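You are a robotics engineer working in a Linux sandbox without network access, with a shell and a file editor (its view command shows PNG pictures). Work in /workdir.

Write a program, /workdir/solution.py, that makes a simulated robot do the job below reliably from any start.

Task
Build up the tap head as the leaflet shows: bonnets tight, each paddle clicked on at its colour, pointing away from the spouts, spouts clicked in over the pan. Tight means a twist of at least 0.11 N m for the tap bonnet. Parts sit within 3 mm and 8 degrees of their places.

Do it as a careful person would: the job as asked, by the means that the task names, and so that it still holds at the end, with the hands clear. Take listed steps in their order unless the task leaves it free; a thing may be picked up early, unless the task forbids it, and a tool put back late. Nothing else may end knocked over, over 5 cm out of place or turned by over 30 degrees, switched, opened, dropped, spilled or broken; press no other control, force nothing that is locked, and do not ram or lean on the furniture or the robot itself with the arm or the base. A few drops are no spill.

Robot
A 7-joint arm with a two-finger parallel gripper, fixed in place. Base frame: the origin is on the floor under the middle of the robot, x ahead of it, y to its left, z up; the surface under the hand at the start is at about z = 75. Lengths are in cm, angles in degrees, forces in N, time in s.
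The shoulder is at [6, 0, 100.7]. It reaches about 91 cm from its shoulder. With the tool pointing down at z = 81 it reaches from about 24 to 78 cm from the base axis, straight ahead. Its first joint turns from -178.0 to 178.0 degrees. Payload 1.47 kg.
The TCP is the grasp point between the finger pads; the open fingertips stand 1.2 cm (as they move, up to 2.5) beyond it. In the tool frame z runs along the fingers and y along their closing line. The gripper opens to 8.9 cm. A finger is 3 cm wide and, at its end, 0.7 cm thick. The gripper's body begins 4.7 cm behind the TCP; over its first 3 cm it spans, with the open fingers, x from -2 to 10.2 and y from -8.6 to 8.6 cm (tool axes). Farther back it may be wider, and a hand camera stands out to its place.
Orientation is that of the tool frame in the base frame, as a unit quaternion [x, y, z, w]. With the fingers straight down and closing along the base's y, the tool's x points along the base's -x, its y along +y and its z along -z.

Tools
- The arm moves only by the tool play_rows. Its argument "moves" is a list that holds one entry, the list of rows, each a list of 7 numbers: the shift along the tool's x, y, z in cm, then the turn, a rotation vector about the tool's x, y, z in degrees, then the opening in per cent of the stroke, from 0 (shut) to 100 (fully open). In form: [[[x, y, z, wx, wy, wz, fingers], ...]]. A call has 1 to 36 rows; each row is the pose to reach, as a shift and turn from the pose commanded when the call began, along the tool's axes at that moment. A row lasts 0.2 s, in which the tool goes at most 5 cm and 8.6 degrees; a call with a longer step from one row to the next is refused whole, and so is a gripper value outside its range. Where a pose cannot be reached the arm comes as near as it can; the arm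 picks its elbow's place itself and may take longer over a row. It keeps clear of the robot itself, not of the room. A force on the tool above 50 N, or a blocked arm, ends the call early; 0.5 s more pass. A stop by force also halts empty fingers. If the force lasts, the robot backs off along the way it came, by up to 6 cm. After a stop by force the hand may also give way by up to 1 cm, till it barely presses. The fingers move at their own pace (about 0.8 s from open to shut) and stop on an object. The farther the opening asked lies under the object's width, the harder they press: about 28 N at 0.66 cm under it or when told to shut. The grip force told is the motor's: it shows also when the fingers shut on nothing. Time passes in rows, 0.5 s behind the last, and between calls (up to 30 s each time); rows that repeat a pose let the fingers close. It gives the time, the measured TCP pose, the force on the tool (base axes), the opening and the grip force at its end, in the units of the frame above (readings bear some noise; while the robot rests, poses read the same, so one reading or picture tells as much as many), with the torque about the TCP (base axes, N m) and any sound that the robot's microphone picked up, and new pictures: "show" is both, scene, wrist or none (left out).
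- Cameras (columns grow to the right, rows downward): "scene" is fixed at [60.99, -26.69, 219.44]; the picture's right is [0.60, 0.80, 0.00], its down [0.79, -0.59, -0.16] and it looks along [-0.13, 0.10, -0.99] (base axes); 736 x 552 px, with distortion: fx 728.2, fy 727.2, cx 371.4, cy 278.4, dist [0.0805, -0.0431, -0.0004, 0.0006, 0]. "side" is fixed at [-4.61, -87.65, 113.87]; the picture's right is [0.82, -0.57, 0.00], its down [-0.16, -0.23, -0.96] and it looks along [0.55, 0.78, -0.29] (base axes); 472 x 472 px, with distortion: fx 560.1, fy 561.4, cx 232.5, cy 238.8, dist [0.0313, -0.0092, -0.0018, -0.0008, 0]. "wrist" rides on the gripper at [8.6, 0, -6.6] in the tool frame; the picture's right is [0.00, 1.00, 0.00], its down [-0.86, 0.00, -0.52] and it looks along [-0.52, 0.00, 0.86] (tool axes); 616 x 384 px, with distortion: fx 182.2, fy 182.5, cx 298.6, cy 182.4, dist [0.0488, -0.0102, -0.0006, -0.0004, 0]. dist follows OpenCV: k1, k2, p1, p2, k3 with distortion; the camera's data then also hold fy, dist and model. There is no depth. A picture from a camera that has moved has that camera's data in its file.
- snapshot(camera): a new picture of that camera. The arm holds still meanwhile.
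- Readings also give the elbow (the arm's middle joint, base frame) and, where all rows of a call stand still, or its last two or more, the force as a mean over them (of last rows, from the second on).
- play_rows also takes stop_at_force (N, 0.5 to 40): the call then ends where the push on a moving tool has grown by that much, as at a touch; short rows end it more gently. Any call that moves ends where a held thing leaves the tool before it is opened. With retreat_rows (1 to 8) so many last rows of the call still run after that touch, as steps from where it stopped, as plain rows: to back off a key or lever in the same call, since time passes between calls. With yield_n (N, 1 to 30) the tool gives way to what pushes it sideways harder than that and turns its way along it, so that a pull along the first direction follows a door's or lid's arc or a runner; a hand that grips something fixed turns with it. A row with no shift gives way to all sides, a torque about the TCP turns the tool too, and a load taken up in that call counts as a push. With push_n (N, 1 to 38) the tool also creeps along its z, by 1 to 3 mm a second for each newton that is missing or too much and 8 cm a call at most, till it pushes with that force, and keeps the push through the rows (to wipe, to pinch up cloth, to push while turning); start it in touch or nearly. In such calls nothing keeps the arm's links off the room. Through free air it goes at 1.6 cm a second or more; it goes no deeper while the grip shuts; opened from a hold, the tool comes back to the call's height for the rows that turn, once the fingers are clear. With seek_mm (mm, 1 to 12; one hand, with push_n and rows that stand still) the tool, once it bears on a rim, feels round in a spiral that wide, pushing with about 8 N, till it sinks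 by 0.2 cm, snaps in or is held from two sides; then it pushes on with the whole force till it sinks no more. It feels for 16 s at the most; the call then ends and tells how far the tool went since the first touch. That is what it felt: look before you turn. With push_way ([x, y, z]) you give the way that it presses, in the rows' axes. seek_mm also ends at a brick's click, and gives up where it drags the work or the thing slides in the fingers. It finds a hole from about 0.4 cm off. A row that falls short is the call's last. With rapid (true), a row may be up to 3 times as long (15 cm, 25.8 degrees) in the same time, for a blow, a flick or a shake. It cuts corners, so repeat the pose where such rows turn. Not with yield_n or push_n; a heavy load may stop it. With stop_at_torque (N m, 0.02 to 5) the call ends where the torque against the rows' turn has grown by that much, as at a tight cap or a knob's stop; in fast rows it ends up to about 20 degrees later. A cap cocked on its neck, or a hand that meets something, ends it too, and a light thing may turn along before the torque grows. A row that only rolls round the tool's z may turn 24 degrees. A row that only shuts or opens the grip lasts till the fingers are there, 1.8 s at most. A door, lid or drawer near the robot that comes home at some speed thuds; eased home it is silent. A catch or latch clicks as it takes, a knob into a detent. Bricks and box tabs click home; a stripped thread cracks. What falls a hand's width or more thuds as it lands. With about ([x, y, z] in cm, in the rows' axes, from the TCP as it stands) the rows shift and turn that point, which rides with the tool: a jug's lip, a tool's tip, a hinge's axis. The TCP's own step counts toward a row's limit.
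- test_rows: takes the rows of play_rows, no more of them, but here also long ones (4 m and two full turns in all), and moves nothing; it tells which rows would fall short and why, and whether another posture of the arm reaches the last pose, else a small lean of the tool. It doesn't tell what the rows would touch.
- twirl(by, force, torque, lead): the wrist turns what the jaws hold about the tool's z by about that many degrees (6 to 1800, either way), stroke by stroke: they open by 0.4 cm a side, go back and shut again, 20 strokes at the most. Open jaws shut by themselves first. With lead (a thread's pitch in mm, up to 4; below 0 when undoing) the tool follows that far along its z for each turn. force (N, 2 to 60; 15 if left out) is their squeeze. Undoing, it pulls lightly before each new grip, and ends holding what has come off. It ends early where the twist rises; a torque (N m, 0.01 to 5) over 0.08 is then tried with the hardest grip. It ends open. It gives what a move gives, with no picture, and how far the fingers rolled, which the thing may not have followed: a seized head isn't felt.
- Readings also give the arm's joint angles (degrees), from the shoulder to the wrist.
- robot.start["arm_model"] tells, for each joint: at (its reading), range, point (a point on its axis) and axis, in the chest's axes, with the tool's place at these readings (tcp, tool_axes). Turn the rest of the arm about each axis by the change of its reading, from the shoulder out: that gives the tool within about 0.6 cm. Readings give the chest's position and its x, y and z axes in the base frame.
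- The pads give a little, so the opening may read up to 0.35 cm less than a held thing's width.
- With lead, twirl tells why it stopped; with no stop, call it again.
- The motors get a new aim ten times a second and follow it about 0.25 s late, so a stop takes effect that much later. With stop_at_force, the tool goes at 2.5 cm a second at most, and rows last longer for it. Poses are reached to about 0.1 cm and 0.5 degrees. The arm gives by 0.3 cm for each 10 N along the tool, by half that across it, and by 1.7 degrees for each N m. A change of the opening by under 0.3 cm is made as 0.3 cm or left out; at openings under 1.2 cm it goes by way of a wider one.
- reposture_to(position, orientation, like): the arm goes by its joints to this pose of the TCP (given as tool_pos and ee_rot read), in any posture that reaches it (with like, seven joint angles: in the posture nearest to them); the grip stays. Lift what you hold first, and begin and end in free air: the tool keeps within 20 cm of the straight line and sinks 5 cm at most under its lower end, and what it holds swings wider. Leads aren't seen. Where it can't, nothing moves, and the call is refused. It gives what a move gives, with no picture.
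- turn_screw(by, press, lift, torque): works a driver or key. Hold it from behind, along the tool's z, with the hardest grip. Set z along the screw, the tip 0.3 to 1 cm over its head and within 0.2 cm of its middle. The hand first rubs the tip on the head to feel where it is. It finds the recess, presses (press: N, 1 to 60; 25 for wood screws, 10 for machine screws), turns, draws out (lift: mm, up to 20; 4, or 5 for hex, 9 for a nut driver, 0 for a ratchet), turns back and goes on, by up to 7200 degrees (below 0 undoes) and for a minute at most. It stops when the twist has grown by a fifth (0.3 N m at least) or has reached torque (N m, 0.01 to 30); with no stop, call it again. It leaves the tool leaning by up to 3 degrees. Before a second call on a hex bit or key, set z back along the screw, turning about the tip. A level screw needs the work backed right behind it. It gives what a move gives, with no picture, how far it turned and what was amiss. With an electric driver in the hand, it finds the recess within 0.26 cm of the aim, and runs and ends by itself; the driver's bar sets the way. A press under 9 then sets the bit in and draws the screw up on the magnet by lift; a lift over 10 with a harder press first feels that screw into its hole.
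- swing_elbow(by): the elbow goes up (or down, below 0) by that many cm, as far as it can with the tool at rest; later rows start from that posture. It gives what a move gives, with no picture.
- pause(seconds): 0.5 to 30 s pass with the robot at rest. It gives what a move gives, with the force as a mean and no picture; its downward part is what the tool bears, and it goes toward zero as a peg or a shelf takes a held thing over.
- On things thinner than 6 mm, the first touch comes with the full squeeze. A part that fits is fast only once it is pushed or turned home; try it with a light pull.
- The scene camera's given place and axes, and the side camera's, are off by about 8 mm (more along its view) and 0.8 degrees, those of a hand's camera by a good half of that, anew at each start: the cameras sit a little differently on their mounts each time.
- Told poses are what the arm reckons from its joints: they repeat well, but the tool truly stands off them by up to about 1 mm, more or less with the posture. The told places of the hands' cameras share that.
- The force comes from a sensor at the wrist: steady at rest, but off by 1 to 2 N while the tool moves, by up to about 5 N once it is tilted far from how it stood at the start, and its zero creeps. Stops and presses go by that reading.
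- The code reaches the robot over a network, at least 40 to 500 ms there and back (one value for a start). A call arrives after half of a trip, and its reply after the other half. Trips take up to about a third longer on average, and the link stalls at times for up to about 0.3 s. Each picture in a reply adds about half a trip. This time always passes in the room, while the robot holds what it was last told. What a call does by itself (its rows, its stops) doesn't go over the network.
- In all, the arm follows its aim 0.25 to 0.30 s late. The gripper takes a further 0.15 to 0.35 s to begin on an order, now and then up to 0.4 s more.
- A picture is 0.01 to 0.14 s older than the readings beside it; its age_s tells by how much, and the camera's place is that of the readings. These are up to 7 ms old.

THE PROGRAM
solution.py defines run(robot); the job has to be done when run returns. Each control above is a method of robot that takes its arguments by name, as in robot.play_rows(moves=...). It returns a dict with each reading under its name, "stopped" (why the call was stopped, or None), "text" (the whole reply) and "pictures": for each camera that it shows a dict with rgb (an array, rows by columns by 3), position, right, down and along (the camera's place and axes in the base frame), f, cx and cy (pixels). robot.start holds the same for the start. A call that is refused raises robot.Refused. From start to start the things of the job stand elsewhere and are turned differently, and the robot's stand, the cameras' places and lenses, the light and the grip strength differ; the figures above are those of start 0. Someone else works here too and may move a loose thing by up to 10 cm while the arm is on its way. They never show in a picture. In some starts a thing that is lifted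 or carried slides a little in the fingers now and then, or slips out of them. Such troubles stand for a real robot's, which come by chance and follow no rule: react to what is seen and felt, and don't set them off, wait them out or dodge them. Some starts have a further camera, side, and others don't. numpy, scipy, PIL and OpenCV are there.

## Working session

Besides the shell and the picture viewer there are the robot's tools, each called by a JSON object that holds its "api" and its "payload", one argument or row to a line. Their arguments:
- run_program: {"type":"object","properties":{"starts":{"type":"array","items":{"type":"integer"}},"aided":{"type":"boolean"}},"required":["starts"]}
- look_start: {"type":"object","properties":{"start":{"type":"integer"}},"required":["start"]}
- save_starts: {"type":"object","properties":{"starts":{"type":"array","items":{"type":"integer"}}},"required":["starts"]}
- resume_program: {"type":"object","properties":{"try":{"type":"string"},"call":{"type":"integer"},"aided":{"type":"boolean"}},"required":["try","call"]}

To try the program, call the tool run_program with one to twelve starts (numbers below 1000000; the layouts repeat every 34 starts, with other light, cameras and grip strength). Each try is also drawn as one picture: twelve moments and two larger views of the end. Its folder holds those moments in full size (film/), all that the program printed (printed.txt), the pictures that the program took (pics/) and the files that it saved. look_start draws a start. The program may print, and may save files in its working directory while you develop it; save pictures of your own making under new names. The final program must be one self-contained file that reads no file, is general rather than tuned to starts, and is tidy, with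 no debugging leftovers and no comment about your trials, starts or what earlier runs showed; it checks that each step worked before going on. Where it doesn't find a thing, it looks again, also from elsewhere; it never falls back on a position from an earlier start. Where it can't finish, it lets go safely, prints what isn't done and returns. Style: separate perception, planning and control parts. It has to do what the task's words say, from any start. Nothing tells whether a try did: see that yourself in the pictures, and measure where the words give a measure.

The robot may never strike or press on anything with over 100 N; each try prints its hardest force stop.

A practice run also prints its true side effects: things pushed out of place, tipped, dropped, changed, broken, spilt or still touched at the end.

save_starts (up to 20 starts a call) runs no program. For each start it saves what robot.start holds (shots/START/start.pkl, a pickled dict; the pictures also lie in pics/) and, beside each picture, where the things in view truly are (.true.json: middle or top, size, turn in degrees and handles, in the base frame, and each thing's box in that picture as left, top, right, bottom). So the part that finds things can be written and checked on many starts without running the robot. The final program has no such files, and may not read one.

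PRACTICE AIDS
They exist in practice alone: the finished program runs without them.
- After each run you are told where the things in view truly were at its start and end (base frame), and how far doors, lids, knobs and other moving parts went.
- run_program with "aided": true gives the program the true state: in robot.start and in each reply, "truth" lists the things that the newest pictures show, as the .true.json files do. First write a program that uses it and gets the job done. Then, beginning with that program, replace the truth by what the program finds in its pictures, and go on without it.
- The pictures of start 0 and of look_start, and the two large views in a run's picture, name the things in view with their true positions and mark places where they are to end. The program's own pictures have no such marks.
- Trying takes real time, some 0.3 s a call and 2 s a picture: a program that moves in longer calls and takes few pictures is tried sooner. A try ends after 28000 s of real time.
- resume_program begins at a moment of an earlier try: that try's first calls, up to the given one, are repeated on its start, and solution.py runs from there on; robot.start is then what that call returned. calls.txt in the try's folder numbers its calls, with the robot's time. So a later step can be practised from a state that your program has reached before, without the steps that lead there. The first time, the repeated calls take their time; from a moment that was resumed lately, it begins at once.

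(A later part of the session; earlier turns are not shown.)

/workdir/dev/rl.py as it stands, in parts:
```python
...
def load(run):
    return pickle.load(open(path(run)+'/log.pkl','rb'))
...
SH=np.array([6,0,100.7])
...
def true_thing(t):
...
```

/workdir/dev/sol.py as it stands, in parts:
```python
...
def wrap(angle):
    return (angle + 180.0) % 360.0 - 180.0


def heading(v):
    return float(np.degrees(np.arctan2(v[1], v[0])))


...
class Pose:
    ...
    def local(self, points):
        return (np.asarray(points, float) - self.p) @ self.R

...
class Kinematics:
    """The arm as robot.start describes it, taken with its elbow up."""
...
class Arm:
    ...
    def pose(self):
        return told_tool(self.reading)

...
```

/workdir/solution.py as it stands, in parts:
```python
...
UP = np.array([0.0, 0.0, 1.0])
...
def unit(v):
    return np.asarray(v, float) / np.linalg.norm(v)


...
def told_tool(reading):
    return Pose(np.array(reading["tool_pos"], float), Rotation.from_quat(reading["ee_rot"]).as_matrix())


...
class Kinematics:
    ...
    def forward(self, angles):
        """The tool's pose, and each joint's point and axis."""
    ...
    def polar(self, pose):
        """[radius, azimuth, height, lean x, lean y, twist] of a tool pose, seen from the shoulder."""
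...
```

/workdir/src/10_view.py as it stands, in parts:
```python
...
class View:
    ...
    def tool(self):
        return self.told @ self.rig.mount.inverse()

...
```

```bash
cd /workdir; cat src/30_bench.py src/50_kin.py
```

```text
# =============================================================================
# Perception: what lies on the bench
# =============================================================================

def disc(width):
    return cv2.getStructuringElement(cv2.MORPH_ELLIPSE, (width, width))


def stamp(shape, outlines, grow=0):
    image = np.zeros(shape, np.uint8)
    for points in outlines:
        cv2.fillConvexPoly(image, cv2.convexHull(np.round(points * 16).astype(np.int32)), 1, shift=4)
    return cv2.dilate(image, disc(2 * grow + 1))


def blobs(mask):
    """The (column, row) cells of each connected patch of a mask."""
    count, labels = cv2.connectedComponents(mask.astype(np.uint8))
    cells = np.argwhere(labels)
    return [cells[labels[tuple(cells.T)] == k, ::-1] for k in range(1, count)]


def steepness(view, points):
    rays = view.camera.p - points
    return rays[..., 2] / np.linalg.norm(rays, axis=-1)


def best_views(views, points, count=4):
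    """The views that show some points best: whole, near and from above."""
    def worth(view):
        middle = points.mean(0)
        shown = (view.sample(view.map("open"), points) > 0.99).mean()
        return shown ** 2 * max(steepness(view, middle) - 0.45, 0) / np.linalg.norm(view.camera.p - middle)

    return [view for view in sorted(views, key=worth, reverse=True)[:count] if worth(view) > 0]


class Grid:
    """Square cells over the station, laid out along the head's axes."""
    STEP = 0.2
    HALF = np.array([36.0, 62.0])
    SHAPE = tuple(2 * round(half / 0.2) + 1 for half in HALF)

    def __init__(self, head):
        self.frame = head.spot(-5, 0, 0)

    def cells(self, points):
        """(column, row) of some points."""
        return ((self.frame.local(points)[..., :2] + self.HALF) / self.STEP)[..., ::-1]

    def place(self, cell, yaw=0.0):
        return self.frame @ Pose.flat(*(np.asarray(cell)[::-1] * self.STEP - self.HALF), 0.0, yaw)

    def cover(self, solids, grow=0.0):
        return stamp(self.SHAPE, [self.cells(solid) for solid in solids], round(grow / self.STEP)) > 0


class Ground(Grid):
    """The footprints of all things: the cells where no good view sees wood. What is explained gets erased."""

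    def __init__(self, views, head):
        super().__init__(head)
        self.views = views
        points = plane_grid(self.frame.raised(0.8), *self.HALF, self.STEP)
        self.pixels = [view.project(points).astype(np.float32) for view in views]
        worth = np.array([lookup(view.map("open"), pixels) * steepness(view, points)
                          for view, pixels in zip(views, self.pixels)])
        self.order = np.argsort(-worth, 0)[:4]
        self.usable = np.take_along_axis(worth, self.order, 0) > 0.5
        self.explained = [np.zeros(view.rgb.shape[:2], np.uint8) for view in views]

        self.solid = np.where(self.usable, self.layers("solid"), 1.0).min(0).astype(np.float32)
        self.dark = np.where(self.usable, self.layers("dark"), 1.0).min(0).astype(np.float32)
        shine = np.where(self.usable, self.layers("shine"), np.nan)
        self.shine = np.nan_to_num(np.sort(shine, 0)[1]).astype(np.float32)
        self.colour = colour_masks(self.layers("tint")[0] * self.usable[0, ..., None])
        floor = (self.solid > 0.5).mean(1) > 0.9
        self.bench = np.convolve(floor, np.ones(7), "same")[:, None] == 0
        self.solid *= self.bench * ~tape_cells(self.colour["yellow"] & (self.solid > 0.3))

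    def layers(self, name, images=None):
        """A pixel map as each cell's best views show it."""
        images = images or [view.map(name) for view in self.views]
        layers = np.array([lookup(image, pixels) for image, pixels in zip(images, self.pixels)])
        return np.take_along_axis(layers, self.order.reshape(self.order.shape + (1,) * (layers.ndim - 3)), 0)

    def erase(self, solids):
        for view, explained in zip(self.views, self.explained):
            explained |= view.paint(solids, 2)
        hidden = (self.layers(None, self.explained) > 0) | ~self.usable
        self.solid[hidden.all(0) & self.usable[0] | self.cover(solids, 0.3)] = 0.0

    def best_match(self, kind, evidence):
        """The pose at which a long thing's footprint stands out best, and how well."""
        evidence = cv2.morphologyEx(evidence, cv2.MORPH_CLOSE, disc(5))[::2, ::2]
        best = (0.0, None)
        for yaw in range(0, 180, 3):
            inside = stamp((73, 73), [(kind.solids[0] @ about_z(yaw).T)[:, 1::-1] * 0.95 / (2 * self.STEP) + 36])
            band = cv2.dilate(inside, disc(7)) - cv2.dilate(inside, disc(3))
            _, score, _, cell = cv2.minMaxLoc(cv2.filter2D(evidence, -1, inside / inside.sum() - band / band.sum()))
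            if score > best[0]:
                best = (score, self.place(2 * np.array(cell), yaw))
        return best

    def patches(self, colour, smallest, largest):
        """The middle of each footprint of a colour and an area, turned along its length."""
        mask = cv2.morphologyEx(self.solid * self.colour[colour], cv2.MORPH_CLOSE, disc(5))
        found = []
        for cells in blobs(cv2.blur(mask, (3, 3)) > 0.35):
            if smallest < len(cells) * self.STEP ** 2 < largest:
                along = np.linalg.svd(cells - cells.mean(0), full_matrices=False)[2][0]
                found.append(self.place(cells.mean(0), heading(along[::-1])))
        return found

    def glints(self, barred):
        """(strength, place) of small spots that shine like chrome, outside of some barred cells."""
        lines = np.maximum(*(cv2.morphologyEx(self.shine, cv2.MORPH_OPEN, np.ones(shape, np.uint8))
                             for shape in ((1, 17), (17, 1))))
        spots = cv2.GaussianBlur(self.shine - lines, (0, 0), 2.2)
        peaks = (spots == cv2.dilate(spots, disc(13))) & (spots > 0.03) & self.bench & ~barred
        return [(float(spots[row, column]), self.place((column, row))) for row, column in np.argwhere(peaks)]


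def tape_cells(yellow):
    """The cells of long yellow lines, but for those on which something yellow lies."""
    yellow = yellow.astype(np.uint8)
    lines = cv2.dilate((yellow.mean(0, keepdims=True) > 0.35).astype(np.uint8), np.ones((1, 3), np.uint8))
    beside = cv2.morphologyEx(yellow * (1 - lines), cv2.MORPH_OPEN, np.ones((3, 2), np.uint8))
    return (yellow * lines * (1 - cv2.dilate(beside, np.ones((1, 21), np.uint8)))) > 0


def colour_masks(tint):
    u, v = np.moveaxis(tint, -1, 0)
    return {"red": v > 1.5, "orange": (v > 0.25) & (v <= 1.5), "yellow": (u > 1.2) & (v < -0.1),
            "blue": u < -0.9, "grey": (u > -0.9) & (u < 1.2) & (np.abs(v) <= 0.25)}


def settle(kind, guesses, views, shift=0.5, spin=8.0):
    """The thing at the best of some guessed poses, after fitting."""
    best = Thing(kind, guesses[0])
    for guess in guesses:
        thing = Thing(kind, guess)
        seen = best_views(views, np.vstack(thing.solids)[::3])
        if seen:
            thing.pose, thing.support = fit_outline(kind, guess, seen, on_bench(kind, thing.upright, shift, spin))
            best = max(best, thing, key=lambda t: t.support)
    return best


def find_leaflet(ground):
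    """The leaflet, in slices: it leans back at 60 degrees from its front edge."""
    solid = cv2.morphologyEx((ground.solid > 0.5).astype(np.uint8), cv2.MORPH_OPEN, np.ones((25, 25), np.uint8))
    columns = np.abs(np.arange(Grid.SHAPE[1]) * Grid.STEP - Grid.HALF[1]) < STATION_HALF_WIDTH - 2
    cells = max(blobs(solid * columns * (np.arange(Grid.SHAPE[0]) > Grid.SHAPE[0] // 2)[:, None]), key=len, default=[])
    if len(cells) * Grid.STEP ** 2 < 300:
        return []
    front = np.array([(c, cells[cells[:, 0] == c, 1].min()) for c in np.unique(cells[:, 0])])
    dy, dx, *middle = cv2.fitLine(front[10:-10].astype(np.float32), cv2.DIST_WELSCH, 0, 0.01, 0.01).ravel()
    edge = ground.place(middle, heading([dx * np.sign(dy), abs(dy)]) - 90)
    spread = edge.local([ground.place(cell).p for cell in front])
    sides = spread[np.abs(spread[:, 0]) < 2, 1]
    slices = [box((x, 22.0), (sides.min() - 0.2, sides.max() + 0.2), (0, 1.75 * (x + 0.6))) for x in np.arange(0, 15, 0.5)]
    return [Thing(Kind("leaflet", slices, []), edge)]


def find_long_things(ground, wanted):
    """The pan and the grille, if they are still loose, and the two dark holders."""
    things = []
    for kinds in ((PAN,), (RACK, PEG_PLATE), (RACK, PEG_PLATE), (GRILLE,)):
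        kinds = [kind for kind in kinds if kind in wanted and kind not in [thing.kind for thing in things]]
        if kinds:
            evidence = {PAN: ground.solid * (1 - ground.dark), GRILLE: np.maximum(ground.solid, ground.dark * ground.bench)}
            score, guess = ground.best_match(kinds[0], evidence.get(kinds[0], ground.solid))
            thing = max((settle(kind, [guess], ground.views, 0.8, 3.0) for kind in kinds), key=lambda t: t.support)
            if score > 0.5 and thing.support > 0.25:
                things.append(thing)
                ground.erase(thing.solids)
                ground.dark[ground.cover(thing.solids, 1.0)] = 0.0
    return things


def find_spouts(rack, views):
    """The spouts that stand in a rack."""
    found = []
    arch = np.array([[x, 0, z] for x, z in SPOUT_PATH[3:-1]])
    for hole in RACK_HOLES:
        guesses = [rack.pose @ Pose.flat(0, hole, 0.1, yaw) @ Pose(np.zeros(3), turn([0, -SPOUT_LEAN, 0]))
                   for yaw in range(0, 360, 10)]
        seen = best_views(views, guesses[0].p + ring(4, 7, 8), 6)
        shine = [np.mean([view.sample(view.map("shine"), pose.at(arch)) for view in seen]) for pose in guesses]
        pose, support = fit_outline(SPOUT, guesses[int(np.argmax(shine))], seen, [(np.zeros(3), 8 * UP)])
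        if support > 0.22:
            found.append(Thing(SPOUT, pose, support=support))
    return found


def floor_height(point, head, things):
    """The level that a small part at some place must be resting on."""
    x, y, _ = head.pose.local(point)
    if abs(x - POCKET_X) < 3.0 and abs(y) < 12.1:
        return BENCH_Z + POCKET_Z
    solids = [(head.pose, solid) for solid in HEAD_SOLIDS]
    solids += [(thing.pose, thing.kind.solids[0]) for thing in things if thing.kind in (PEG_PLATE, RACK)]
    return max([pose.p[2] + solid[:, 2].max() for pose, solid in solids
                if (solid.min(0) < pose.local(point))[:2].all() and (pose.local(point) < solid.max(0))[:2].all()],
               default=BENCH_Z)


def take_stock(views, head, fitted):
    """All things in and near the station, and the footprints of what is unknown."""
    ground = Ground(views, head)
    ground.erase([head.pose.at(solid) for solid in HEAD_SOLIDS] + [s for thing in fitted for s in thing.solids])
    things = find_leaflet(ground)
    ground.erase([solid for thing in things for solid in thing.solids[::6]])
    things += find_long_things(ground, {PAN, GRILLE, RACK, PEG_PLATE} - {thing.kind for thing in fitted})
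    things += [spout for rack in things if rack.kind is RACK for spout in find_spouts(rack, views)]

    def near_station(pose):
        return abs(head.pose.local(pose.p)[1]) < STATION_HALF_WIDTH + 10

    def keep(thing, least, colour=""):
        if thing.support > least:
            things.append(replace(thing, colour=colour))
            ground.erase(thing.solids)

    for colour in COLOURS:
        for spot in filter(near_station, ground.patches(colour, 2.0, 20.0)):
            guesses = [spot @ Pose.flat(0, 0, 0, yaw) @ Pose.flat(-1.7, 0, 0) for yaw in (0, 180)]
            keep(settle(PADDLE, guesses, views, 0.8, 15.0), 0.45, colour)
    for spot in filter(near_station, ground.patches("orange", 0.4, 4.0)):
        keep(settle(PLUNGER, [spot], views), 0.33)
    for spot in filter(near_station, ground.patches("grey", 4.0, 12.0)):
        keep(settle(BONNET, [spot], views), 0.4)
    barred = [solid for thing in things + fitted if thing.kind is not PEG_PLATE for solid in thing.solids]
    for strength, spot in ground.glints(ground.cover(barred + [head.pose.at(HEAD_SOLIDS[0])], 0.3)):
        if near_station(spot):
            spring = settle(SPRING, [spot.at_height(floor_height(spot.p, head, things))], views)
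            spring.note = (strength, spring.support, cv2.blur(ground.solid, (5, 5))[tuple(np.round(ground.cells(spot.p)[::-1]).astype(int))])
            things.append(spring)
    return things, ground
# =============================================================================
# Planning: the arm's reach and its paths
# =============================================================================

class Kinematics:
    """The arm as robot.start describes it, taken with its elbow up."""

    def __init__(self, start):
        model = start["arm_model"]
        chest = Pose(np.array(start["chest position"], float), np.array(start["chest axes"], float).T)
        self.zero = np.array(model["at"], float)
        self.limits = np.array(model["range"], float)
        self.points = chest.at(model["point"])
        self.axes = np.array(model["axis"], float) @ chest.R.T
        self.tool = chest @ Pose(np.array(model["tcp"], float), np.array(model["tool_axes"], float).T)
        self.shoulder = self.points[0]

    def forward(self, angles):
        """The tool's pose, and each joint's point and axis."""
        moved = Pose(np.zeros(3), np.eye(3))
        points, axes = [], []
        for point, axis, change in zip(self.points, self.axes, angles - self.zero):
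            points.append(moved.at(point))
            axes.append(moved.R @ axis)
            rotation = turn(axis * change)
            moved = moved @ Pose(point - rotation @ point, rotation)
        return moved @ self.tool, np.array(points), np.array(axes)

    def polar(self, pose):
        """[radius, azimuth, height, lean x, lean y, twist] of a tool pose, seen from the shoulder."""
        offset = pose.p - self.shoulder
        azimuth = heading(offset)
        R = about_z(-azimuth) @ pose.R
        across = np.cross(-UP, R[:, 2])
        lean = np.degrees(np.arctan2(np.linalg.norm(across), -R[2, 2])) * across / (np.linalg.norm(across) + 1e-12)
        twist = heading((turn(-lean) @ R @ TOOL_DOWN)[:, 0]) % 360
        return np.array([np.hypot(*offset[:2]), azimuth, pose.p[2], lean[0], lean[1], twist])

    def from_polar(self, values):
        radius, azimuth, z, lean_x, lean_y, twist = values
        swing = about_z(azimuth)
        return Pose(np.r_[(self.shoulder + radius * swing[:, 0])[:2], z],
                    swing @ turn([lean_x, lean_y, 0.0]) @ tool_axes(twist))

    def solve(self, pose):
        """Joint angles for a pose, clear of the joints' ends and of full stretch, or None."""
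        radius, azimuth, *_, twist = self.polar(pose)
        angles = np.array([azimuth, radius - 35.0, 0.0, 190.0 - 1.6 * radius, 0.0, 55.0, 180.0 - twist])
        freedom = np.array([1.0, 1.0, 0.2, 1.0, 1.0, 1.0, 1.0])
        margin = np.array([7.0, 7.0, 7.0, 1.0, 7.0, 7.0, 7.0])
        for _ in range(25):
            tool, points, axes = self.forward(angles)
            error = np.r_[pose.p - tool.p, 20 * np.radians(turn_vector(pose.R @ tool.R.T))]
            if np.linalg.norm(error) < 0.1:
                inside = (angles > self.limits[:, 0] + margin) & (angles < self.limits[:, 1] - margin)
                return angles if inside.all() and angles[3] > 38 and abs(angles[4]) < 100 else None
            jacobian = np.hstack([np.cross(axes, tool.p - points), 20 * axes]).T * freedom
            step = np.degrees(jacobian.T @ np.linalg.solve(jacobian @ jacobian.T + 0.5 * np.eye(6), error))
            angles = angles + freedom * step * min(1.0, 25 / np.abs(step).max())
        return None

    def reaches(self, *poses):
        return all(self.solve(pose) is not None for pose in poses)

    def arc(self, start, goal, wrist):
        """Poses along a sweep round the shoulder that keeps the wrist within its range."""
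        a, b = self.polar(start), self.polar(goal)
        a[5] += 360 * round((180 - wrist - a[5]) / 360)
        b[1] = a[1] + wrap(b[1] - a[1])
        size = np.abs(b - a)
        count = 1 + int(size @ [1 / 2, max(a[0], b[0]) / 110, 1 / 2, 1 / 3, 1 / 3, 1 / 3])
        return [self.from_polar(a + (b - a) * k / count) for k in range(1, count + 1)]


def line(start, goal, step=2.0):
    """Poses along a straight move."""
    shift, spin = goal.p - start.p, turn_vector(goal.R @ start.R.T)
    count = 1 + int(max(np.linalg.norm(shift) / step, np.linalg.norm(spin) / 3.0))
    return [Pose(start.p + shift * k / count, turn(spin * k / count) @ start.R) for k in range(1, count + 1)]
```

```bash
cd /workdir; cat src/70_arm.py src/80_job.py; cat dev/build.py dev/shim.py dev/rl.py dev/py; cat /tmp/a.py
```

```text
# =============================================================================
# Control: the arm
# =============================================================================

class Arm:
    """Turns poses in the base frame into calls of the robot, and keeps track of what it was told."""

    def __init__(self, robot):
        self.robot = robot
        self.reading = robot.start
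        self.kinematics = Kinematics(robot.start)
        self.aim = told_tool(robot.start)
        self.grip = FULL_OPENING
        self.mounts = [self.aim.inverse() @ told_camera(robot.start["pictures"]["wrist"])]
        self.rig = Rig(self.mounts[0])
        self.bumped = False

    @property
    def pose(self):
        return told_tool(self.reading)

    @property
    def opening(self):
        return self.reading["opening"]

    @property
    def force(self):
        return np.array(self.reading.get("mean force", self.reading["ft_force"]), float)

    def look(self):
        picture = self.robot.snapshot(camera="wrist")["pictures"]["wrist"]
        return View(picture, self.opening, self.rig)

    def average_mount(self, view):
        """Evens out the noise of the tool readings in the camera's told mount."""
        self.mounts.append(self.pose.inverse() @ view.told)
        self.rig.mount = Pose(np.mean([m.p for m in self.mounts], 0),
                              Rotation.from_matrix([m.R for m in self.mounts]).mean().as_matrix())

    def row(self, pose):
        relative = self.aim.inverse() @ pose
        return np.r_[relative.p, turn_vector(relative.R), np.clip(100 * self.grip / FULL_OPENING, 0, 100)]

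    def play(self, poses, **options):
        """One call of play_rows. True if it ran to its end."""
        self.reading = self.robot.play_rows(moves=[[self.row(pose).tolist() for pose in poses]], **options)
        stopped = bool(self.reading["stopped"])
        self.aim = self.pose if stopped or "push_n" in options or "yield_n" in options else poses[-1]
        return not stopped

    def follow(self, poses, speed=4.6):
        """Runs through a path in free air in few calls; a pose given twice is a corner to be met."""
        path = list(poses)
        while path:
            rows, last = [], np.zeros(6)
            while path and len(rows) < 35 and np.linalg.norm(last[3:]) < 150:
                pose = path.pop(0)
                while path and path[0] is not pose and (not rows or rows[-1] is not pose):
                    step = self.row(path[0])[:6] - last
                    if np.linalg.norm(step[:3]) > speed or np.linalg.norm(step[3:]) > 8.0:
                        break
                    pose = path.pop(0)
                rows.append(pose)
                last = self.row(pose)[:6]
            if not self.play(rows + rows[-1:] * (not path)):
                raise Trouble("the arm was stopped: " + str(self.reading["stopped"]))
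            off = self.aim.inverse() @ self.pose
            if np.linalg.norm(off.p) > 0.3 or np.linalg.norm(turn_vector(off.R)) > 0.8:
                self.aim = self.pose
                if np.linalg.norm(off.p) > 1.5 or np.linalg.norm(turn_vector(off.R)) > 5:
                    raise Trouble("the arm fell short of a pose")

    def move(self, goal, speed=4.6):
        self.follow(line(self.aim, goal, min(speed, 2.0) / 1.01), speed)

    def travel(self, goal, height):
        """Up to a safe height, round to the goal and down to it."""
        start = self.aim.at_height(max(height, self.aim.p[2]))
        above = goal.at_height(max(height, goal.p[2]))
        path = []
        if start.p[2] > self.aim.p[2] + 0.01:
            path += line(self.aim, start)
            path += path[-1:]
        path += self.kinematics.arc(start, above, self.reading["joint angles"][6])
        if above.p[2] > goal.p[2] + 0.01:
            path += path[-1:] + line(above, goal)
        self.follow(path)


class Job:
    def __init__(self, robot):
        self.arm = Arm(robot)
        self.kin = self.arm.kinematics
        self.rig = self.arm.rig
        self.head = None

    def viewpoint(self, camera_place, pitch):
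        """A reachable tool pose that has the hand camera at a place, or as near it as can be."""
        outward = unit((camera_place - self.kin.shoulder) * [1, 1, 0])
        for shift in (0, -3, 3, -6, 6, -10, 10, -15, 15, -20, -26):
            for lean in (pitch, pitch - 12, pitch + 12, pitch - 24):
                R = tool_axes(heading(outward) + 180, lean)
                pose = Pose(camera_place + shift * outward - R @ self.rig.mount.p, R)
                if self.kin.reaches(pose):
                    return pose
        raise Trouble("no pose to look from")

    def locate_head(self):
        for azimuth in (None, 0, 40, -40, 80, -80, 20, -20, 60, -60):
            if azimuth is not None:
                place = self.kin.shoulder + about_z(azimuth)[:, 0] * 50
                self.arm.travel(self.viewpoint(np.r_[place[:2], BENCH_Z + 36], 25), BENCH_Z + 26)
            self.head = find_head(self.arm.look(), self.kin.shoulder)
            if self.head and self.calibrate():
                return
        raise Trouble("the tap head was not found")

    def calibrate(self):
        views = []
        for yaw, pitch, distance in ((180, 20, 24), (60, 0, 21), (100, 25, 19), (140, -15, 22), (180, 0, 19),
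                                     (220, -15, 22), (260, 25, 19), (300, 0, 21)):
            R = tool_axes(self.head.pose.yaw + yaw, pitch)
            camera = self.head.pose.at([-4.0, -1.4, DECK_Z]) - distance * (R @ self.rig.mount.R[:, 2])
            pose = Pose(camera - R @ self.rig.mount.p, R)
            if not self.kin.reaches(pose):
                continue
            self.arm.travel(pose, BENCH_Z + (14 if views else 26))
            views.append(self.arm.look())
            self.arm.average_mount(views[-1])
            if len(views) == 1:
                self.head = find_head(views[0], self.kin.shoulder)
                if not self.head:
                    return False
        misfit = calibrate(views, self.head, self.rig)
        print("calib", misfit, self.rig.error.p.round(3), turn_vector(self.rig.error.R).round(2), self.head.pose.p.round(2), round(self.head.pose.yaw, 2), len(views))
        if len(views) < 5 or misfit > 0.6:
            return False
        learn_colours(views, self.head, self.rig)
        return True

    def survey(self):
        views = []
        for x, pitch, ys in ((3, 25, (-42, -21, 0, 21, 42)), (-16, 10, (42, 21, 0, -21, -42))):
            for y in ys:
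                self.arm.travel(self.viewpoint(self.head.pose.at([x, y, 27]), pitch), BENCH_Z + 17)
                views.append(self.arm.look())
        return views


def run(robot):
    job = Job(robot)
    job.locate_head()
    job.survey()
import glob,sys
s=''.join(open(f).read() for f in sorted(glob.glob('/workdir/src/*.py')))
open('/workdir/dev/sol.py','w').write(s)
if 'lib' not in sys.argv:
    for a in sys.argv[1:]:
        if a.endswith('.py'): s+='\n'+open(a).read()
    if 'final' not in sys.argv: s+=open('/workdir/dev/shim.py').read()
    open('/workdir/solution.py','w').write(s)


# ---- development recorder (not part of the final program) ----
import pickle as _pickle, time as _time, traceback as _tb, sys as _sys
class _Recorder:
    def __init__(self, robot):
        self._r = robot; self.start = robot.start; self.Refused = robot.Refused
        self.log = [("start", {}, self._pack(robot.start), "")]
    def _pack(self, r):
        r = dict(r)
        r["pictures"] = {c: {**p, "rgb": cv2.imencode(".png", np.asarray(p["rgb"]))[1]} for c, p in (r.get("pictures") or {}).items()}
        return r
    def __getattr__(self, name):
        def call(**kw):
            r = getattr(self._r, name)(**kw)
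            where = ">".join(f.name for f in _tb.extract_stack()[:-1] if f.filename.endswith("solution.py"))
            self.log.append((name, kw, self._pack(r), where))
            return r
        return call
_run = run
def run(robot):
    rec = _Recorder(robot); t = _time.time()
    import builtins, io
    lines = []; real = builtins.print
    def quiet(*a, **k):
        s = io.StringIO(); real(*a, file=s, **k); lines.append(f"[{len(rec.log)-1}] " + s.getvalue())
    builtins.print = quiet
    try:
        _run(rec)
    finally:
        builtins.print = real
        _pickle.dump(rec.log, open("log.pkl", "wb")); open("out.txt", "w").write("".join(lines))
        print("real", round(_time.time() - t), "cpu", round(_time.process_time()), "|", lines[-1][:200] if lines else "")
"""helpers to load run logs"""
import sys,pickle,glob; sys.path.insert(0,'/workdir/dev')
import numpy as np,cv2
import sol
from sol import *
from sheet import sheet
def path(run):
    return sorted(glob.glob(f'/workdir/runs/*{run}'))[-1]
def load(run):
    return pickle.load(open(path(run)+'/log.pkl','rb'))
def pic(r,c='wrist'):
    p=dict(r['pictures'][c]); p['rgb']=cv2.imdecode(p['rgb'],1); return p
def views(log,rig=None):
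    s=log[0][2]
    rig=rig or Rig(told_tool(s).inverse()@told_camera(s['pictures']['wrist']))
    out=[];op=s['opening']
    for i,(n,kw,r,w) in enumerate(log):
        op=r.get('opening',op)
        if 'wrist' in r['pictures']:
            v=View(pic(r),op,rig); v.i=i; v.where=w; v.truth=r.get('truth'); out.append(v)
    return out,rig
SH=np.array([6,0,100.7])
def setup(run):
    log=load(run); vs,rig=views(log)
    f=path(run)+'/calib.pkl'
    import os
    if os.path.exists(f):
        rig.error,rig.wood,rig.white,rig.mount,hp,hc=[Pose(*x) if isinstance(x,list) else x for x in pickle.load(open(f,'rb'))]; head=Head(hp,hc)
    else:
        cal=[v for v in vs if 'calibrate' in v.where][-8:]
        ms=[]
        for v in cal:
            ms.append(told_tool(log[v.i-1][2]).inverse()@v.told)
        rig.mount=Pose(np.mean([m.p for m in ms],0),Rotation.from_matrix([m.R for m in ms]).mean().as_matrix())
        head=find_head(cal[0],SH); m=calibrate(cal,head,rig); learn_colours(cal,head,rig)
        pickle.dump([[x.p,x.R] if isinstance(x,Pose) else x for x in (rig.error,rig.wood,rig.white,rig.mount,head.pose,head.colours)],open(f,'wb'))
    for v in vs: v.forget()
    return log,vs,rig,head
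def truths(vs):
    T={}
    for v in vs:
        for t in v.truth or []: T[(t['name'],tuple(t['centre']))]=t
    return list(T.values())
SURV=['014_start1','014_start10']+[f'015_start{k}' for k in (36,39,45,48,50,55,58,59,62,66,34)]
def true_thing(t):
    n=t['name']; c=np.array(t['centre']); z=t['foot_top_z'][0]; y=t['yaw']; d=lambda a: about_z(a)[:,0]
    if t['tilt']>45:
        k={'tap spring':SPRING}.get(n)
        if k is None: return None
        R=about_z(y)@turn([0,90,0]); return Thing(k,Pose(c-R[:,2]*.75,R))
    if 'pan' in n: return Thing(PAN,Pose.flat(c[0],c[1],z,y+90))
    if 'grille' in n: return Thing(GRILLE,Pose.flat(c[0],c[1],z,y+90))
    if 'plunger' in n: return Thing(PLUNGER,Pose.flat(c[0],c[1],z))
    if 'spring' in n: return Thing(SPRING,Pose.flat(c[0],c[1],z))
    if 'bonnet' in n: return Thing(BONNET,Pose.flat(c[0],c[1],z))
    if 'paddle' in n: c=c-1.85*d(y+90); return Thing(PADDLE,Pose.flat(c[0],c[1],z,y+90),n.split()[0])
    if 'spout' in n:
        c=c-2.85*d(y-90); R=about_z(y+90)@turn([0,-3,0]); return Thing(SPOUT,Pose(np.r_[c[:2],z]+0.1*d(y+90),R))
def overlay(v,things,half=40,scale=4,gain=1.3,centre=None):
    c=v.project(np.vstack(things[0].solids).mean(0) if centre is None else centre).round().astype(int)
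    M=np.array([[scale,0,-(c[0]-half)*scale+(scale-1)/2],[0,scale,-(c[1]-half)*scale+(scale-1)/2]],float)
    im=np.clip(cv2.warpAffine(v.rgb,M,(2*half*scale,2*half*scale),flags=cv2.INTER_CUBIC)*gain,0,255).astype(np.uint8)
    for t,col in zip(things,[(0,255,0),(255,0,255),(0,255,255)]*9):
        P=np.vstack([outline(v,[t.pose.at(s) for s in g])[0] for g in t.kind.looks])
        for p in v.project(P)@M[:,:2].T+M[:,2]: cv2.circle(im,tuple(np.round(p).astype(int).tolist()),0 if scale<4 else 1,col,-1)
    return im
def near_views(vs,p,dmax=38,steep=.6):
    out=[v for v in vs if np.linalg.norm(v.camera.p-p)<dmax and unit(v.camera.p-p)[2]>steep and (v.sample(v.map('open'),p+ring(1.2,0.5,6))>.99).all()]
    return sorted(out,key=lambda v:np.linalg.norm(v.camera.p-p))
#!/bin/bash
cd /workdir; PYTHONPATH=$PYTHONPATH:/workdir/dev exec python "$@"
from rl import *
import time
for run in SURV:
    log,vs,rig,head=setup(run); sv=[v for v in vs if 'survey' in v.where or 'calibrate' in v.where]
    T=[true_thing(t) for t in truths(vs)]
    mid=lambda t: np.vstack(t.solids).mean(0)[:2]
    t0=time.time(); things,g=take_stock(sv,head,[]); out=[]
    for t in T:
        d=min([np.linalg.norm(mid(t)-mid(h)) for h in things if h.kind is t.kind],default=99)
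        if d>.35: out.append(f"MISS {t.kind.name} {d:.1f}")
    for h in things:
        d=min([np.linalg.norm(mid(t)-mid(h)) for t in T if h.kind is t.kind],default=99)
        loc=head.pose.local(h.pose.p)[:2].round().astype(int).tolist()
        if h.kind is SPRING: out.append(('T' if d<1 else f'f{loc}')+' %.2f %.2f %.1f'%h.note)
        elif d>1 and h.kind not in(SPOUT,RACK,PEG_PLATE) and h.kind.name!='leaflet': out.append(f"FALSE {h.kind.name} {loc} {h.support:.2f}")
    print(run[4:],f"{time.time()-t0:.1f}s",''.join(h.kind.name[:2]+' ' for h in things if h.kind in(SPOUT,RACK,PEG_PLATE)),' | '.join(out))
```

View /workdir/start0/pics/000_scene.png

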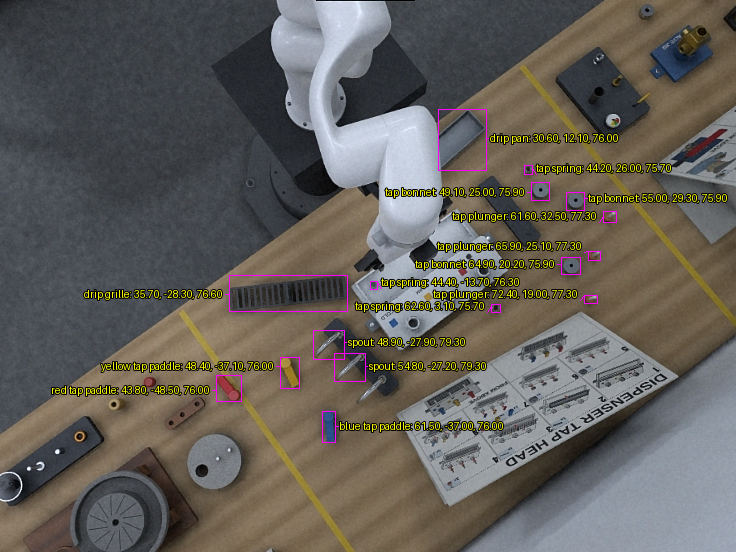

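```bash
cd /workdir; ls runs | tail -30; cat dev/base.py; cat dev/sheet.py; cat > /tmp/b.py <<'E'
from rl import *
log=load('013_start0') if glob.glob('/workdir/runs/*013_start0') else None
for i,(n,kw,r,w) in enumerate(log):
    if n=='play_rows' and any(k in kw for k in('seek_mm','push_n')):
        print(i,{k:v for k,v in kw.items() if k!='moves'},len(kw['moves'][0]));print({k:v for k,v in r.items() if k not in('pictures','truth','text')})
        print(r['text'][:900]); break
E
dev/py /tmp/b.py
```

```text
003_start0
004_start0
005_start0
006_start0
007_start0
008_start0
009_start0
010_start0
011_start0
012_start0
013_start0
014_start1
014_start10
014_start16
014_start5
015_start34
015_start36
015_start39
015_start45
015_start48
015_start50
015_start53
015_start55
015_start58
015_start59
015_start62
015_start66
import numpy as np, pickle, time
from scipy.spatial.transform import Rotation as Rot
DOWN=np.diag([-1.,1.,-1.])
def Rz(a): return Rot.from_euler('z',a,degrees=True).as_matrix()
def Ry(a): return Rot.from_euler('y',a,degrees=True).as_matrix()
def Rx(a): return Rot.from_euler('x',a,degrees=True).as_matrix()
def toolR(yaw,pitch=0,roll=0): return Rz(yaw)@DOWN@Ry(pitch)@Rx(roll)
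class Arm:
    def __init__(s,robot):
        s.r=robot; s.last=robot.start; s.sync(); s.grip=100.; s.log=[]
    def sync(s):
        s.p=np.array(s.last['tool_pos'],float); s.R=Rot.from_quat(s.last['ee_rot']).as_matrix()
    def go(s,p=None,R=None,grip=None,step=4.5,hold=0,**kw):
        p=s.p if p is None else np.array(p,float); R=s.R if R is None else R
        if grip is not None: s.grip=grip
        d=s.R.T@(p-s.p); w=Rot.from_matrix(s.R.T@R).as_rotvec(degrees=True)
        n=int(max(1,np.ceil(np.linalg.norm(d)/step),np.ceil(np.linalg.norm(w)/8.)))
        rows=[[*map(float,d*k/n),*map(float,w*k/n),float(s.grip)] for k in range(1,n+1)]
        rows+=[rows[-1]]*hold
        s.last=s.r.play_rows(moves=[rows],**kw)
        s.p,s.R=p,R
        if s.last['stopped']: s.sync()
        return s.last
    def snap(s,cam='wrist',tag=''):
        r=s.r.snapshot(camera=cam)
        s.log.append(dict(tag=tag,pic=r['pictures'][cam],read={k:v for k,v in s.last.items() if k!='pictures'},snap={k:v for k,v in r.items() if k!='pictures'}))
        return r
    def save(s): pickle.dump(s.log,open('log.pkl','wb'))
CAM=np.array([8.62,0,-6.63]); ALONG=np.array([-.517,0,.856])
def look_at(a,t,yaw,pitch,dist,tag='',up=None):
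    R=toolR(yaw,pitch); C=np.array(t,float)-R@ALONG*dist; p=C-R@CAM
    if up:
        a.go([a.p[0],a.p[1],max(up,a.p[2])]); a.go([p[0],p[1],max(up,p[2])],R)
    r=a.go(p,R,hold=1); print(tag,yaw,pitch,p.round(1),np.round(r['tool_pos']-p,2),r['joint angles'],r["joints allow a turn about the tool's z of"]); a.snap(tag=tag)
def tip(w): return 1.2-4.204+np.sqrt(5.5**2-(w/2-.89)**2)
def pct(w): return float(np.clip(w/8.87*100,0,100))
KEYS={'stopped','text','clock','tool_pos','ee_rot','ft_force','moment','opening','grip_force','joint angles','elbow',"joints allow a turn about the tool's z of",'chest position','chest axes','truth','pictures'}
def show(tag,r):
    extra=[l for l in r['text'].split('\n') if l.split(':')[0] not in KEYS]
    print(tag,r['tool_pos'],'F',r['ft_force'],'M',r['moment'],'w',r['opening'],r['grip_force'],*[e[:230].replace('the force on the tool changed by as much as was asked; the commanded pose now lies on the row\'s line, as far along as the tool got','touch') for e in extra])
def truth(a,name,near):
    r=a.r.snapshot(camera='scene'); T=r['truth']+a.r.snapshot(camera='wrist')['truth']
    c=[t for t in T if name in t['name']]
    return min(c,key=lambda t:np.linalg.norm(np.array(t['centre'][:2])-near[:2]))
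def travel(a,xy,R,z=95,grip=None):
    a.go([a.p[0],a.p[1],z]); return a.go([xy[0],xy[1],z],R,grip)
HO=np.array([55.44,-4.07]); HA=0.13
def H(x,y,z): return np.r_[HO+(Rz(HA)@[x,y,0])[:2],z]
def yaw_of(R): return np.degrees(np.arctan2(-R[0,1],R[1,1]))
def wrap(a): return (a+180)%360-180
def az(p): return np.degrees(np.arctan2(p[1],p[0]-6))
def travel(a,xy,R,z=95,grip=None):
    a.go([a.p[0],a.p[1],z]); p0=a.p.copy(); p1=np.array([xy[0],xy[1],z]); y0=yaw_of(a.R)
    j=a.last['joint angles'][6]; d=wrap(yaw_of(R)-y0); da=az(p1)-az(p0)
    d=min((d-360,d,d+360),key=lambda d:abs(j-d+da))
    if abs(d)>120: a.go((p0+p1)/2,toolR(y0+d/2),grip)
    return a.go(p1,R,grip)
import sys,pickle,numpy as np,cv2
from PIL import Image
def sheet(ims,out,cols=3,scale=1.,gain=1.):
    ims=[np.clip(cv2.resize(i,None,fx=scale,fy=scale,interpolation=cv2.INTER_CUBIC)*float(gain),0,255).astype(np.uint8) for i in ims]
    h=max(i.shape[0] for i in ims);w=max(i.shape[1] for i in ims)
    M=np.zeros((h*((len(ims)+cols-1)//cols),w*cols,3),np.uint8)
    for k,i in enumerate(ims): M[(k//cols)*h:(k//cols)*h+i.shape[0],(k%cols)*w:(k%cols)*w+i.shape[1]]=i
    Image.fromarray(M).save(out)
```

```bash
cd /workdir; ls runs/013_start0 runs/011_start0 | head -30; cat runs/0{07,09,11,13}_start0/printed.txt | cut -c1-420 | tail -75
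```

```text
runs/011_start0:
calls.txt
film
film.png
log.pkl
pics
printed.txt
solution.py

runs/013_start0:
calls.txt
film
film.png
log.pkl
pics
printed.txt
solution.py
{'name': 'tap plunger', 'centre': [61.6, 32.5, 77.3], 'size': [1.6, 1.6, 4.6], 'yaw': -111.0, 'tilt': 0, 'foot_top_z': [75.0, 79.6]}
grip [61.43, 32.56, 80.22] F [-0.2, -0.1, 0.3] M [0.02, -0.03, 0.0] w 0.55 27.3 mean force: [-0.25, -0.2, 0.26]
down [55.45, 4.55, 86.96] F [0.4, 0.3, 0.8] M [0.03, -0.05, 0.0] w 0.55 27.5 stopped in row 9: touch
seek [55.42, 4.55, 84.78] F [-0.5, 0.4, 1.3] M [0.01, -0.03, 0.0] w 0.55 26.3 mean force: [-0.32, 0.5, 2.54] the tool went since the first touch: [-0.02, 0.0, -2.17] stopped in row 4: it sank and bears again, or is held from two sides; the commanded pose is now the measured one
open [55.44, 4.54, 84.78] F [-0.2, -0.1, 0.4] M [0.03, -0.03, 0.0] w 1.99 0.2 mean force: [-0.25, 0.0, 0.51]
{'name': 'tap plunger', 'centre': [55.4, 4.4, 81.9], 'size': [1.6, 1.6, 4.6], 'yaw': -111.0, 'tilt': 0, 'foot_top_z': [79.6, 84.2]}
{'name': 'tap spring', 'centre': [44.2, 26.0, 75.7], 'size': [1.4, 1.4, 1.5], 'yaw': 5.0, 'tilt': 0, 'foot_top_z': [75.0, 76.5]}
grip [44.17, 26.04, 78.28] F [-0.3, 0.1, 0.3] M [0.0, -0.05, 0.01] w 1.37 17.8 mean force: [-0.27, 0.01, 0.38]
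down [55.5, 4.47, 84.5] F [0.0, -0.1, 0.8] M [0.02, -0.03, 0.0] w 1.37 17.9 stopped in row 31: touch
open [55.49, 4.47, 84.5] F [-0.3, 0.0, 0.1] M [0.01, -0.04, 0.01] w 2.39 0.0 mean force: [-0.19, -0.12, 0.31]
{'name': 'tap spring', 'centre': [55.5, 4.4, 81.5], 'size': [1.4, 1.4, 1.5], 'yaw': 1.0, 'tilt': 0, 'foot_top_z': [80.8, 82.3]} {'name': 'tap plunger', 'centre': [55.4, 4.4, 81.9], 'size': [1.6, 1.6, 4.6], 'yaw': -111.0, 'tilt': 0, 'foot_top_z': [79.6, 84.2]}
{'name': 'tap bonnet', 'centre': [55.0, 29.3, 75.9], 'size': [3.1, 3.1, 1.8], 'yaw': 49.0, 'tilt': 0, 'foot_top_z': [75.0, 76.8]}
grip [55.0, 29.25, 77.94] F [-0.2, -0.2, 0.2] M [0.05, -0.03, 0.01] w 3.19 21.8 mean force: [-0.24, -0.12, 0.28]
down [55.5, 4.47, 84.61] F [2.0, 1.4, 0.5] M [0.07, -0.07, 0.02] w 3.19 21.9 stopped in row 29: touch
{'name': 'tap bonnet', 'centre': [55.5, 4.5, 82.5], 'size': [3.1, 3.1, 1.8], 'yaw': 50.0, 'tilt': 0, 'foot_top_z': [81.6, 83.4]}
([55.5, 4.5, 82.2], -105.0, 0)
twirl [55.46, 4.35, 83.16] F [0.0, 0.0, 0.1] M [0.01, -0.01, 0.01] w 4.71 0.0 mean force: [-0.18, -0.05, 0.17] fingers rolled: 360.0 strokes: 4
([55.5, 4.5, 82.0], -103.0, 0) 280.1 15.9 11.895406246185303
twirl [55.49, 4.36, 83.06] F [0.0, 0.0, 0.2] M [0.01, 0.0, 0.01] w 4.71 0.0 mean force: [-0.08, 0.03, 0.27] fingers rolled: 194.0 strokes: 4
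([55.5, 4.5, 81.9], 56.0, 0) 308.8 -22.1 12.659956932067871
clock: 308.8
tool_pos: [55.49, 4.36, 83.06]
ee_rot: [0.969, 0.245, -0.004, -0.009]
ft_force: [0.0, 0.0, 0.2]
mean force: [-0.08, 0.03, 0.27]
moment: [0.01, 0.0, 0.01]
opening: 4.71
grip_force: 0.0
joint angles: [-3.9, 16.3, 8.9, 120.5, -2.3, 44.1, -22.1]
elbow: [19.2, -0.1, 127.41]
chest position: [0.0, -0.01, 100.69]
chest axes: [[1.0, 0.0, 0.0], [0.0, 1.0, 0.0], [0.0, 0.0, 1.0]]
fingers rolled: 194.0
strokes: 4
stopped: the twist at the wrist rose to the torque asked for
press [55.37, 4.41, 85.57] F [-4.6, -0.5, 5.0] M [0.01, -0.03, 0.0] w 2.17 28.0 mean force: [-4.56, -0.49, 5.23]
press [55.38, 4.4, 85.56] F [-5.7, -0.6, 7.4] M [0.02, -0.02, 0.0] w 2.17 27.7 mean force: [-5.84, -0.55, 7.38]
press [55.4, 4.4, 85.55] F [-6.8, -0.6, 9.3] M [0.0, -0.01, 0.0] w 2.17 28.1 mean force: [-6.74, -0.6, 8.99]
press [55.4, 4.4, 85.55] F [-6.8, -0.7, 9.2] M [0.02, -0.05, 0.0] w 2.17 27.4 mean force: [-6.69, -0.63, 9.15]
press [55.41, 4.4, 85.54] F [-8.3, -0.8, 11.4] M [0.01, -0.04, -0.01] w 2.17 28.2 mean force: [-8.2, -0.72, 11.29]
press [55.44, 4.4, 85.53] F [-9.4, -0.8, 13.3] M [0.0, -0.03, 0.0] w 2.17 27.8 mean force: [-9.51, -0.88, 13.31]
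press [55.45, 4.4, 85.52] F [-10.7, -1.0, 15.1] M [0.0, -0.04, -0.01] w 2.17 27.9 mean force: [-10.69, -0.98, 15.23]
press [55.46, 4.4, 85.51] F [-11.7, -1.0, 16.9] M [-0.01, -0.03, -0.01] w 2.17 27.9 mean force: [-11.81, -1.08, 17.1]
press [55.46, 4.4, 85.48] F [-12.6, -1.2, 18.7] M [-0.01, 0.01, -0.01] w 2.17 27.9 mean force: [-12.66, -1.17, 18.68]
press [55.45, 4.39, 85.45] F [-13.8, -1.5, 20.8] M [0.02, 0.02, -0.01] w 2.17 27.2 mean force: [-13.76, -1.28, 20.79]
press [55.45, 4.39, 85.44] F [-14.7, -1.5, 22.7] M [-0.01, 0.06, -0.01] w 2.17 27.4 mean force: [-14.6, -1.38, 22.55]
press [55.46, 4.39, 85.44] F [-14.7, -1.3, 22.9] M [-0.04, 0.05, -0.01] w 2.17 28.1 mean force: [-14.68, -1.41, 22.7]
press [55.44, 4.41, 85.41] F [-16.1, -1.7, 24.8] M [-0.02, 0.12, -0.01] w 2.17 27.4 mean force: [-15.95, -1.58, 24.73] heard: snap
press [55.38, 4.38, 85.32] F [-17.2, -1.8, 26.1] M [0.01, 0.17, -0.01] w 2.17 28.1 mean force: [-17.1, -1.73, 26.29]
{'name': 'red tap paddle', 'centre': [57.4, 4.5, 83.7], 'size': [2.2, 5.9, 1.9], 'yaw': -89.0, 'tilt': 2, 'foot_top_z': [82.7, 84.8]}
pull [55.37, 4.37, 85.32] F [-2.1, -1.9, -4.4] M [0.09, -0.14, 0.0] w 2.17 28.0 mean force: [-1.97, -1.71, -4.22]
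[82.8, 84.7]
grip [52.66, -7.06, 88.69] F [0.1, -0.4, 0.3] M [0.06, 0.01, 0.0] w 0.0 22.9 mean force: [-0.04, -0.37, 0.28]
lift [52.68, -7.09, 89.65] F [0.0, -0.3, 0.1] M [0.04, -0.01, -0.01] w 0.0 22.2
lift [52.68, -7.07, 92.69] F [-0.1, -0.3, 0.0] M [0.04, -0.01, 0.0] w 0.0 22.8
{'name': 'spout', 'centre': [48.9, -27.9, 79.3], 'size': [1.6, 7.3, 7.9], 'yaw': 7.0, 'tilt': 3, 'foot_top_z': [75.1, 83.4]}
{'name': 'spout', 'centre': [54.8, -27.2, 79.3], 'size': [1.6, 7.3, 7.9], 'yaw': 7.0, 'tilt': 3, 'foot_top_z': [75.1, 83.4]}
[-36.9, 7.7, 6.9, 115.6, -1.6, 57.0, -126.4] [13.69, -5.02, 128.99] 428.3
[-36.9, 7.7, 6.9, 115.6, -1.6, 57.0, -126.4] [13.69, -5.02, 128.99]
grip [48.68, -25.3, 82.56] F [-1.3, -0.1, 0.3] M [0.04, 0.05, 0.0] w 1.01 28.0 mean force: [-0.86, -0.09, 0.31]
{'name': 'spout', 'centre': [48.9, -27.9, 79.3], 'size': [1.6, 7.3, 7.9], 'yaw': 5.0, 'tilt': 4, 'foot_top_z': [75.2, 83.5]}
lift [48.73, -25.53, 86.58] F [-0.1, -0.2, -0.2] M [0.03, -0.01, -0.01] w 1.01 27.7
{'name': 'spout', 'centre': [49.0, -28.1, 83.3], 'size': [1.6, 7.3, 7.9], 'yaw': 5.0, 'tilt': 3, 'foot_top_z': [79.2, 87.5]}
{'name': 'spout', 'centre': [48.6, 4.7, 89.9], 'size': [1.6, 7.3, 7.9], 'yaw': -92.0, 'tilt': 1, 'foot_top_z': [85.9, 93.9]} [-16.5, 0.0, 22.2, 123.3, -0.3, 57.0, 5.7]
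down [51.46, 4.35, 85.93] F [-0.1, -0.3, -0.2] M [0.02, -0.01, 0.0] w 1.01 27.6 stopped in row 14: touch
{'name': 'spout', 'centre': [48.7, 4.6, 82.8], 'size': [1.6, 7.3, 7.9], 'yaw': -92.0, 'tilt': 1, 'foot_top_z': [78.8, 86.8]}
seek [51.58, 4.59, 84.86] F [0.3, -1.1, 0.4] M [0.05, -0.04, 0.0] w 1.01 28.1 mean force: [-0.73, -0.21, 5.06] the tool went since the first touch: [0.07, 0.24, 0.01] stopped in row 4: it sank and bears again, or is held from two sides; the commanded pose is now the measured one
{'name': 'spout', 'centre': [48.7, 4.6, 81.8], 'size': [1.6, 7.3, 7.9], 'yaw': -89.0, 'tilt': 3, 'foot_top_z': [77.8, 85.9]}
push 10 [51.66, 4.6, 84.8] F [-2.5, -1.0, 10.9] M [-0.01, 0.11, 0.0] w 1.01 27.6 mean force: [-2.09, -1.14, 9.13]
push 15 [51.46, 4.4, 84.71] F [-2.5, -3.0, 14.1] M [0.17, -0.07, 0.05] w 1.01 27.7 mean force: [-3.18, -1.55, 13.86] heard: snap
{'name': 'spout', 'centre': [48.7, 4.5, 81.6], 'size': [1.6, 7.3, 7.9], 'yaw': -89.0, 'tilt': 0, 'foot_top_z': [77.7, 85.6]}
```

```bash
cd /workdir; ls shots/0 shots/0/pics; cat > /tmp/b.py <<'E'
from rl import *
import json
s=pickle.load(open('shots/0/start.pkl','rb'))
k=Kinematics(s); print(k.tool.local(k.points).round(1))
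for L in range(34):
    T={}
    for f in glob.glob(f'shots/{L}/pics/*.true.json'):
        j=json.load(open(f)); j=j if isinstance(j,list) else j.get('things',j)
        for t in j: T[(t['name'],tuple(t['centre']))]=t
    out=[]
    for t in T.values():
        if 'paddle' in t['name']:
            th=true_thing(t); d=th.pose.p-SH; r=np.hypot(*d[:2])
            if r>66 or r<26: out.append(f"{r:.0f}/{wrap(th.pose.yaw-heading(d)):.0f}")
    if out: print(L,out,end='; ')
E
dev/py /tmp/b.py
```

```text
shots/0:
pics
start.pkl

shots/0/pics:
000_scene.json
000_scene.png
000_scene.true.json
000_side.json
000_side.png
000_side.true.json
000_wrist.json
000_wrist.png
000_wrist.true.json
[[ 39.7   9.4   9.1]
 [ 39.7   9.4   9.1]
 [ 45.1  15.1 -19.1]
 [ 40.2  13.5 -20.4]
 [  7.1   2.6 -24.7]
 [  7.1   2.6 -24.7]
 [  0.    0.  -15. ]]
3 ['67/28']; 5 ['67/-12', '79/-143']; 6 ['70/24']; 7 ['69/-47']; 8 ['79/-155']; 11 ['70/169']; 12 ['67/133']; 13 ['74/-53']; 15 ['69/-170']; 16 ['72/-131']; 17 ['71/176', '79/-36']; 19 ['68/-22']; 23 ['75/-149']; 24 ['72/-9']; 26 ['67/-49', '73/134']; 30 ['75/162']; 32 ['70/-153', '68/41']; 33 ['69/-156']; 
```

```bash
cd /workdir; cat > /tmp/b.py <<'E'
from rl import *
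for run in ('015_start53','015_start62'):
    log=load(run); k=Kinematics(log[0][2])
    for i,(n,kw,r,w) in enumerate(log):
        if 'joint angles' in r and (run.endswith('53') or i%3==0):
            p=k.polar(told_tool(r)); q=np.array(r['joint angles']); P=k.forward(q)[1]
            nrm=unit(np.cross(UP,P[4]-P[0]))
            print(i,q.round().astype(int).tolist(),p[[0,1,5]].round().astype(int).tolist(),'off %.0f z %.0f'%((np.array(r['elbow'])-P[0])@nrm,r['elbow'][2]))
E
dev/py /tmp/b.py; grep -h "swing" runs/*/calls.txt | head -3; grep -h -B1 -A3 "swing_elbow" runs/*/solution.py | head -20
```

```text
0 [-102, -67, 45, 120, 44, 112, 120] [32, -10, 10] off 24 z 116
2 [-100, -18, 56, 140, 28, 33, -20] [46, -44, 180] off 8 z 129
4 [-146, -31, 91, 123, 36, 62, 91] [46, -47, 62] off 13 z 126
6 [-134, -41, 96, 126, 21, 50, 75] [47, -41, 96] off 17 z 122
8 [-175, -60, 93, 94, 60, 99, -2] [51, -49, 143] off 17 z 115
10 [-152, -58, 87, 116, 60, 79, -40] [48, -45, 180] off 21 z 116
12 [-161, -58, 97, 94, 44, 88, -64] [52, -41, 216] off 16 z 116
14 [-167, -30, 100, 122, 58, 73, -131] [47, -49, 263] off 13 z 126
16 [-142, -36, 90, 122, 40, 65, -147] [46, -43, 297] off 15 z 125
18 [-175, -52, 91, 112, 64, 64, -86] [56, -66, 227] off 19 z 119
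0 [-98, -57, 41, 118, 35, 108, 119] [31, -17, 17] off 22 z 120
3 [-70, -28, 85, 130, 37, 38, -8] [51, 17, 163] off 13 z 127
9 [-132, -45, 120, 84, 45, 88, 23] [57, 11, 129] off 10 z 120
15 [-133, -16, 136, 119, 47, 53, -106] [52, 13, 247] off 5 z 128
21 [-98, -17, 93, 132, 37, 26, -27] [53, -5, 180] off 8 z 129
27 [-109, -54, 134, 64, 46, 51, -20] [77, 45, 180] off 7 z 115
33 [-105, 46, 133, 150, -40, 60, 32] [34, 22, 180] off -18 z 124
235 434.2 s swing_elbow
234 429.5 s swing_elbow
    c=np.array([48.9,-27.9,0]); d=Rz(-83)@[1,0,0]; leg=c-2.85*d; R=toolR(97)
    r=travel(a,leg,R,92,pct(3)); print(r['joint angles'],r['elbow'],r['clock']); r=robot.swing_elbow(by=30);print(r['joint angles'],r['elbow'],r['tool_pos'],r['clock'],r['text'].split('\n')[-1]); a.last=r
    a.snap(); a.go([*leg[:2],86],hold=1); a.snap()
    a.go([*(leg+.5*d)[:2],80+2.5],hold=1); a.snap(); show('grip',a.go(grip=0,hold=5)); a.snap(); print(truth(a,'spout',c))
    show('lift',a.go(a.p+[0,0,1],step=.2,hold=1)); show('lift',a.go(a.p+[0,0,3],step=.4,hold=1));print(truth(a,'spout',c)); a.snap()
--
    c=np.array([48.9,-27.9,0]); d=Rz(-83)@[1,0,0]; leg=c-2.85*d; R=toolR(-83)
    r=travel(a,leg,R,92,pct(3)); print(r['joint angles'],r['elbow'],r['clock']); r=robot.swing_elbow(by=30);print(r['joint angles'],r['elbow']); a.last=r
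    a.snap(); R=toolR(-83,3); a.go([*leg[:2],86],R,hold=1); a.snap()
    a.go([*(leg+.2*d)[:2],80+2.5],hold=1); a.snap(); show('grip',a.go(grip=0,hold=5)); a.snap(); print(truth(a,'spout',c))
    show('lift',a.go(a.p-R[:,2]*4,step=.4,hold=1));print(truth(a,'spout',c)); a.snap()
```

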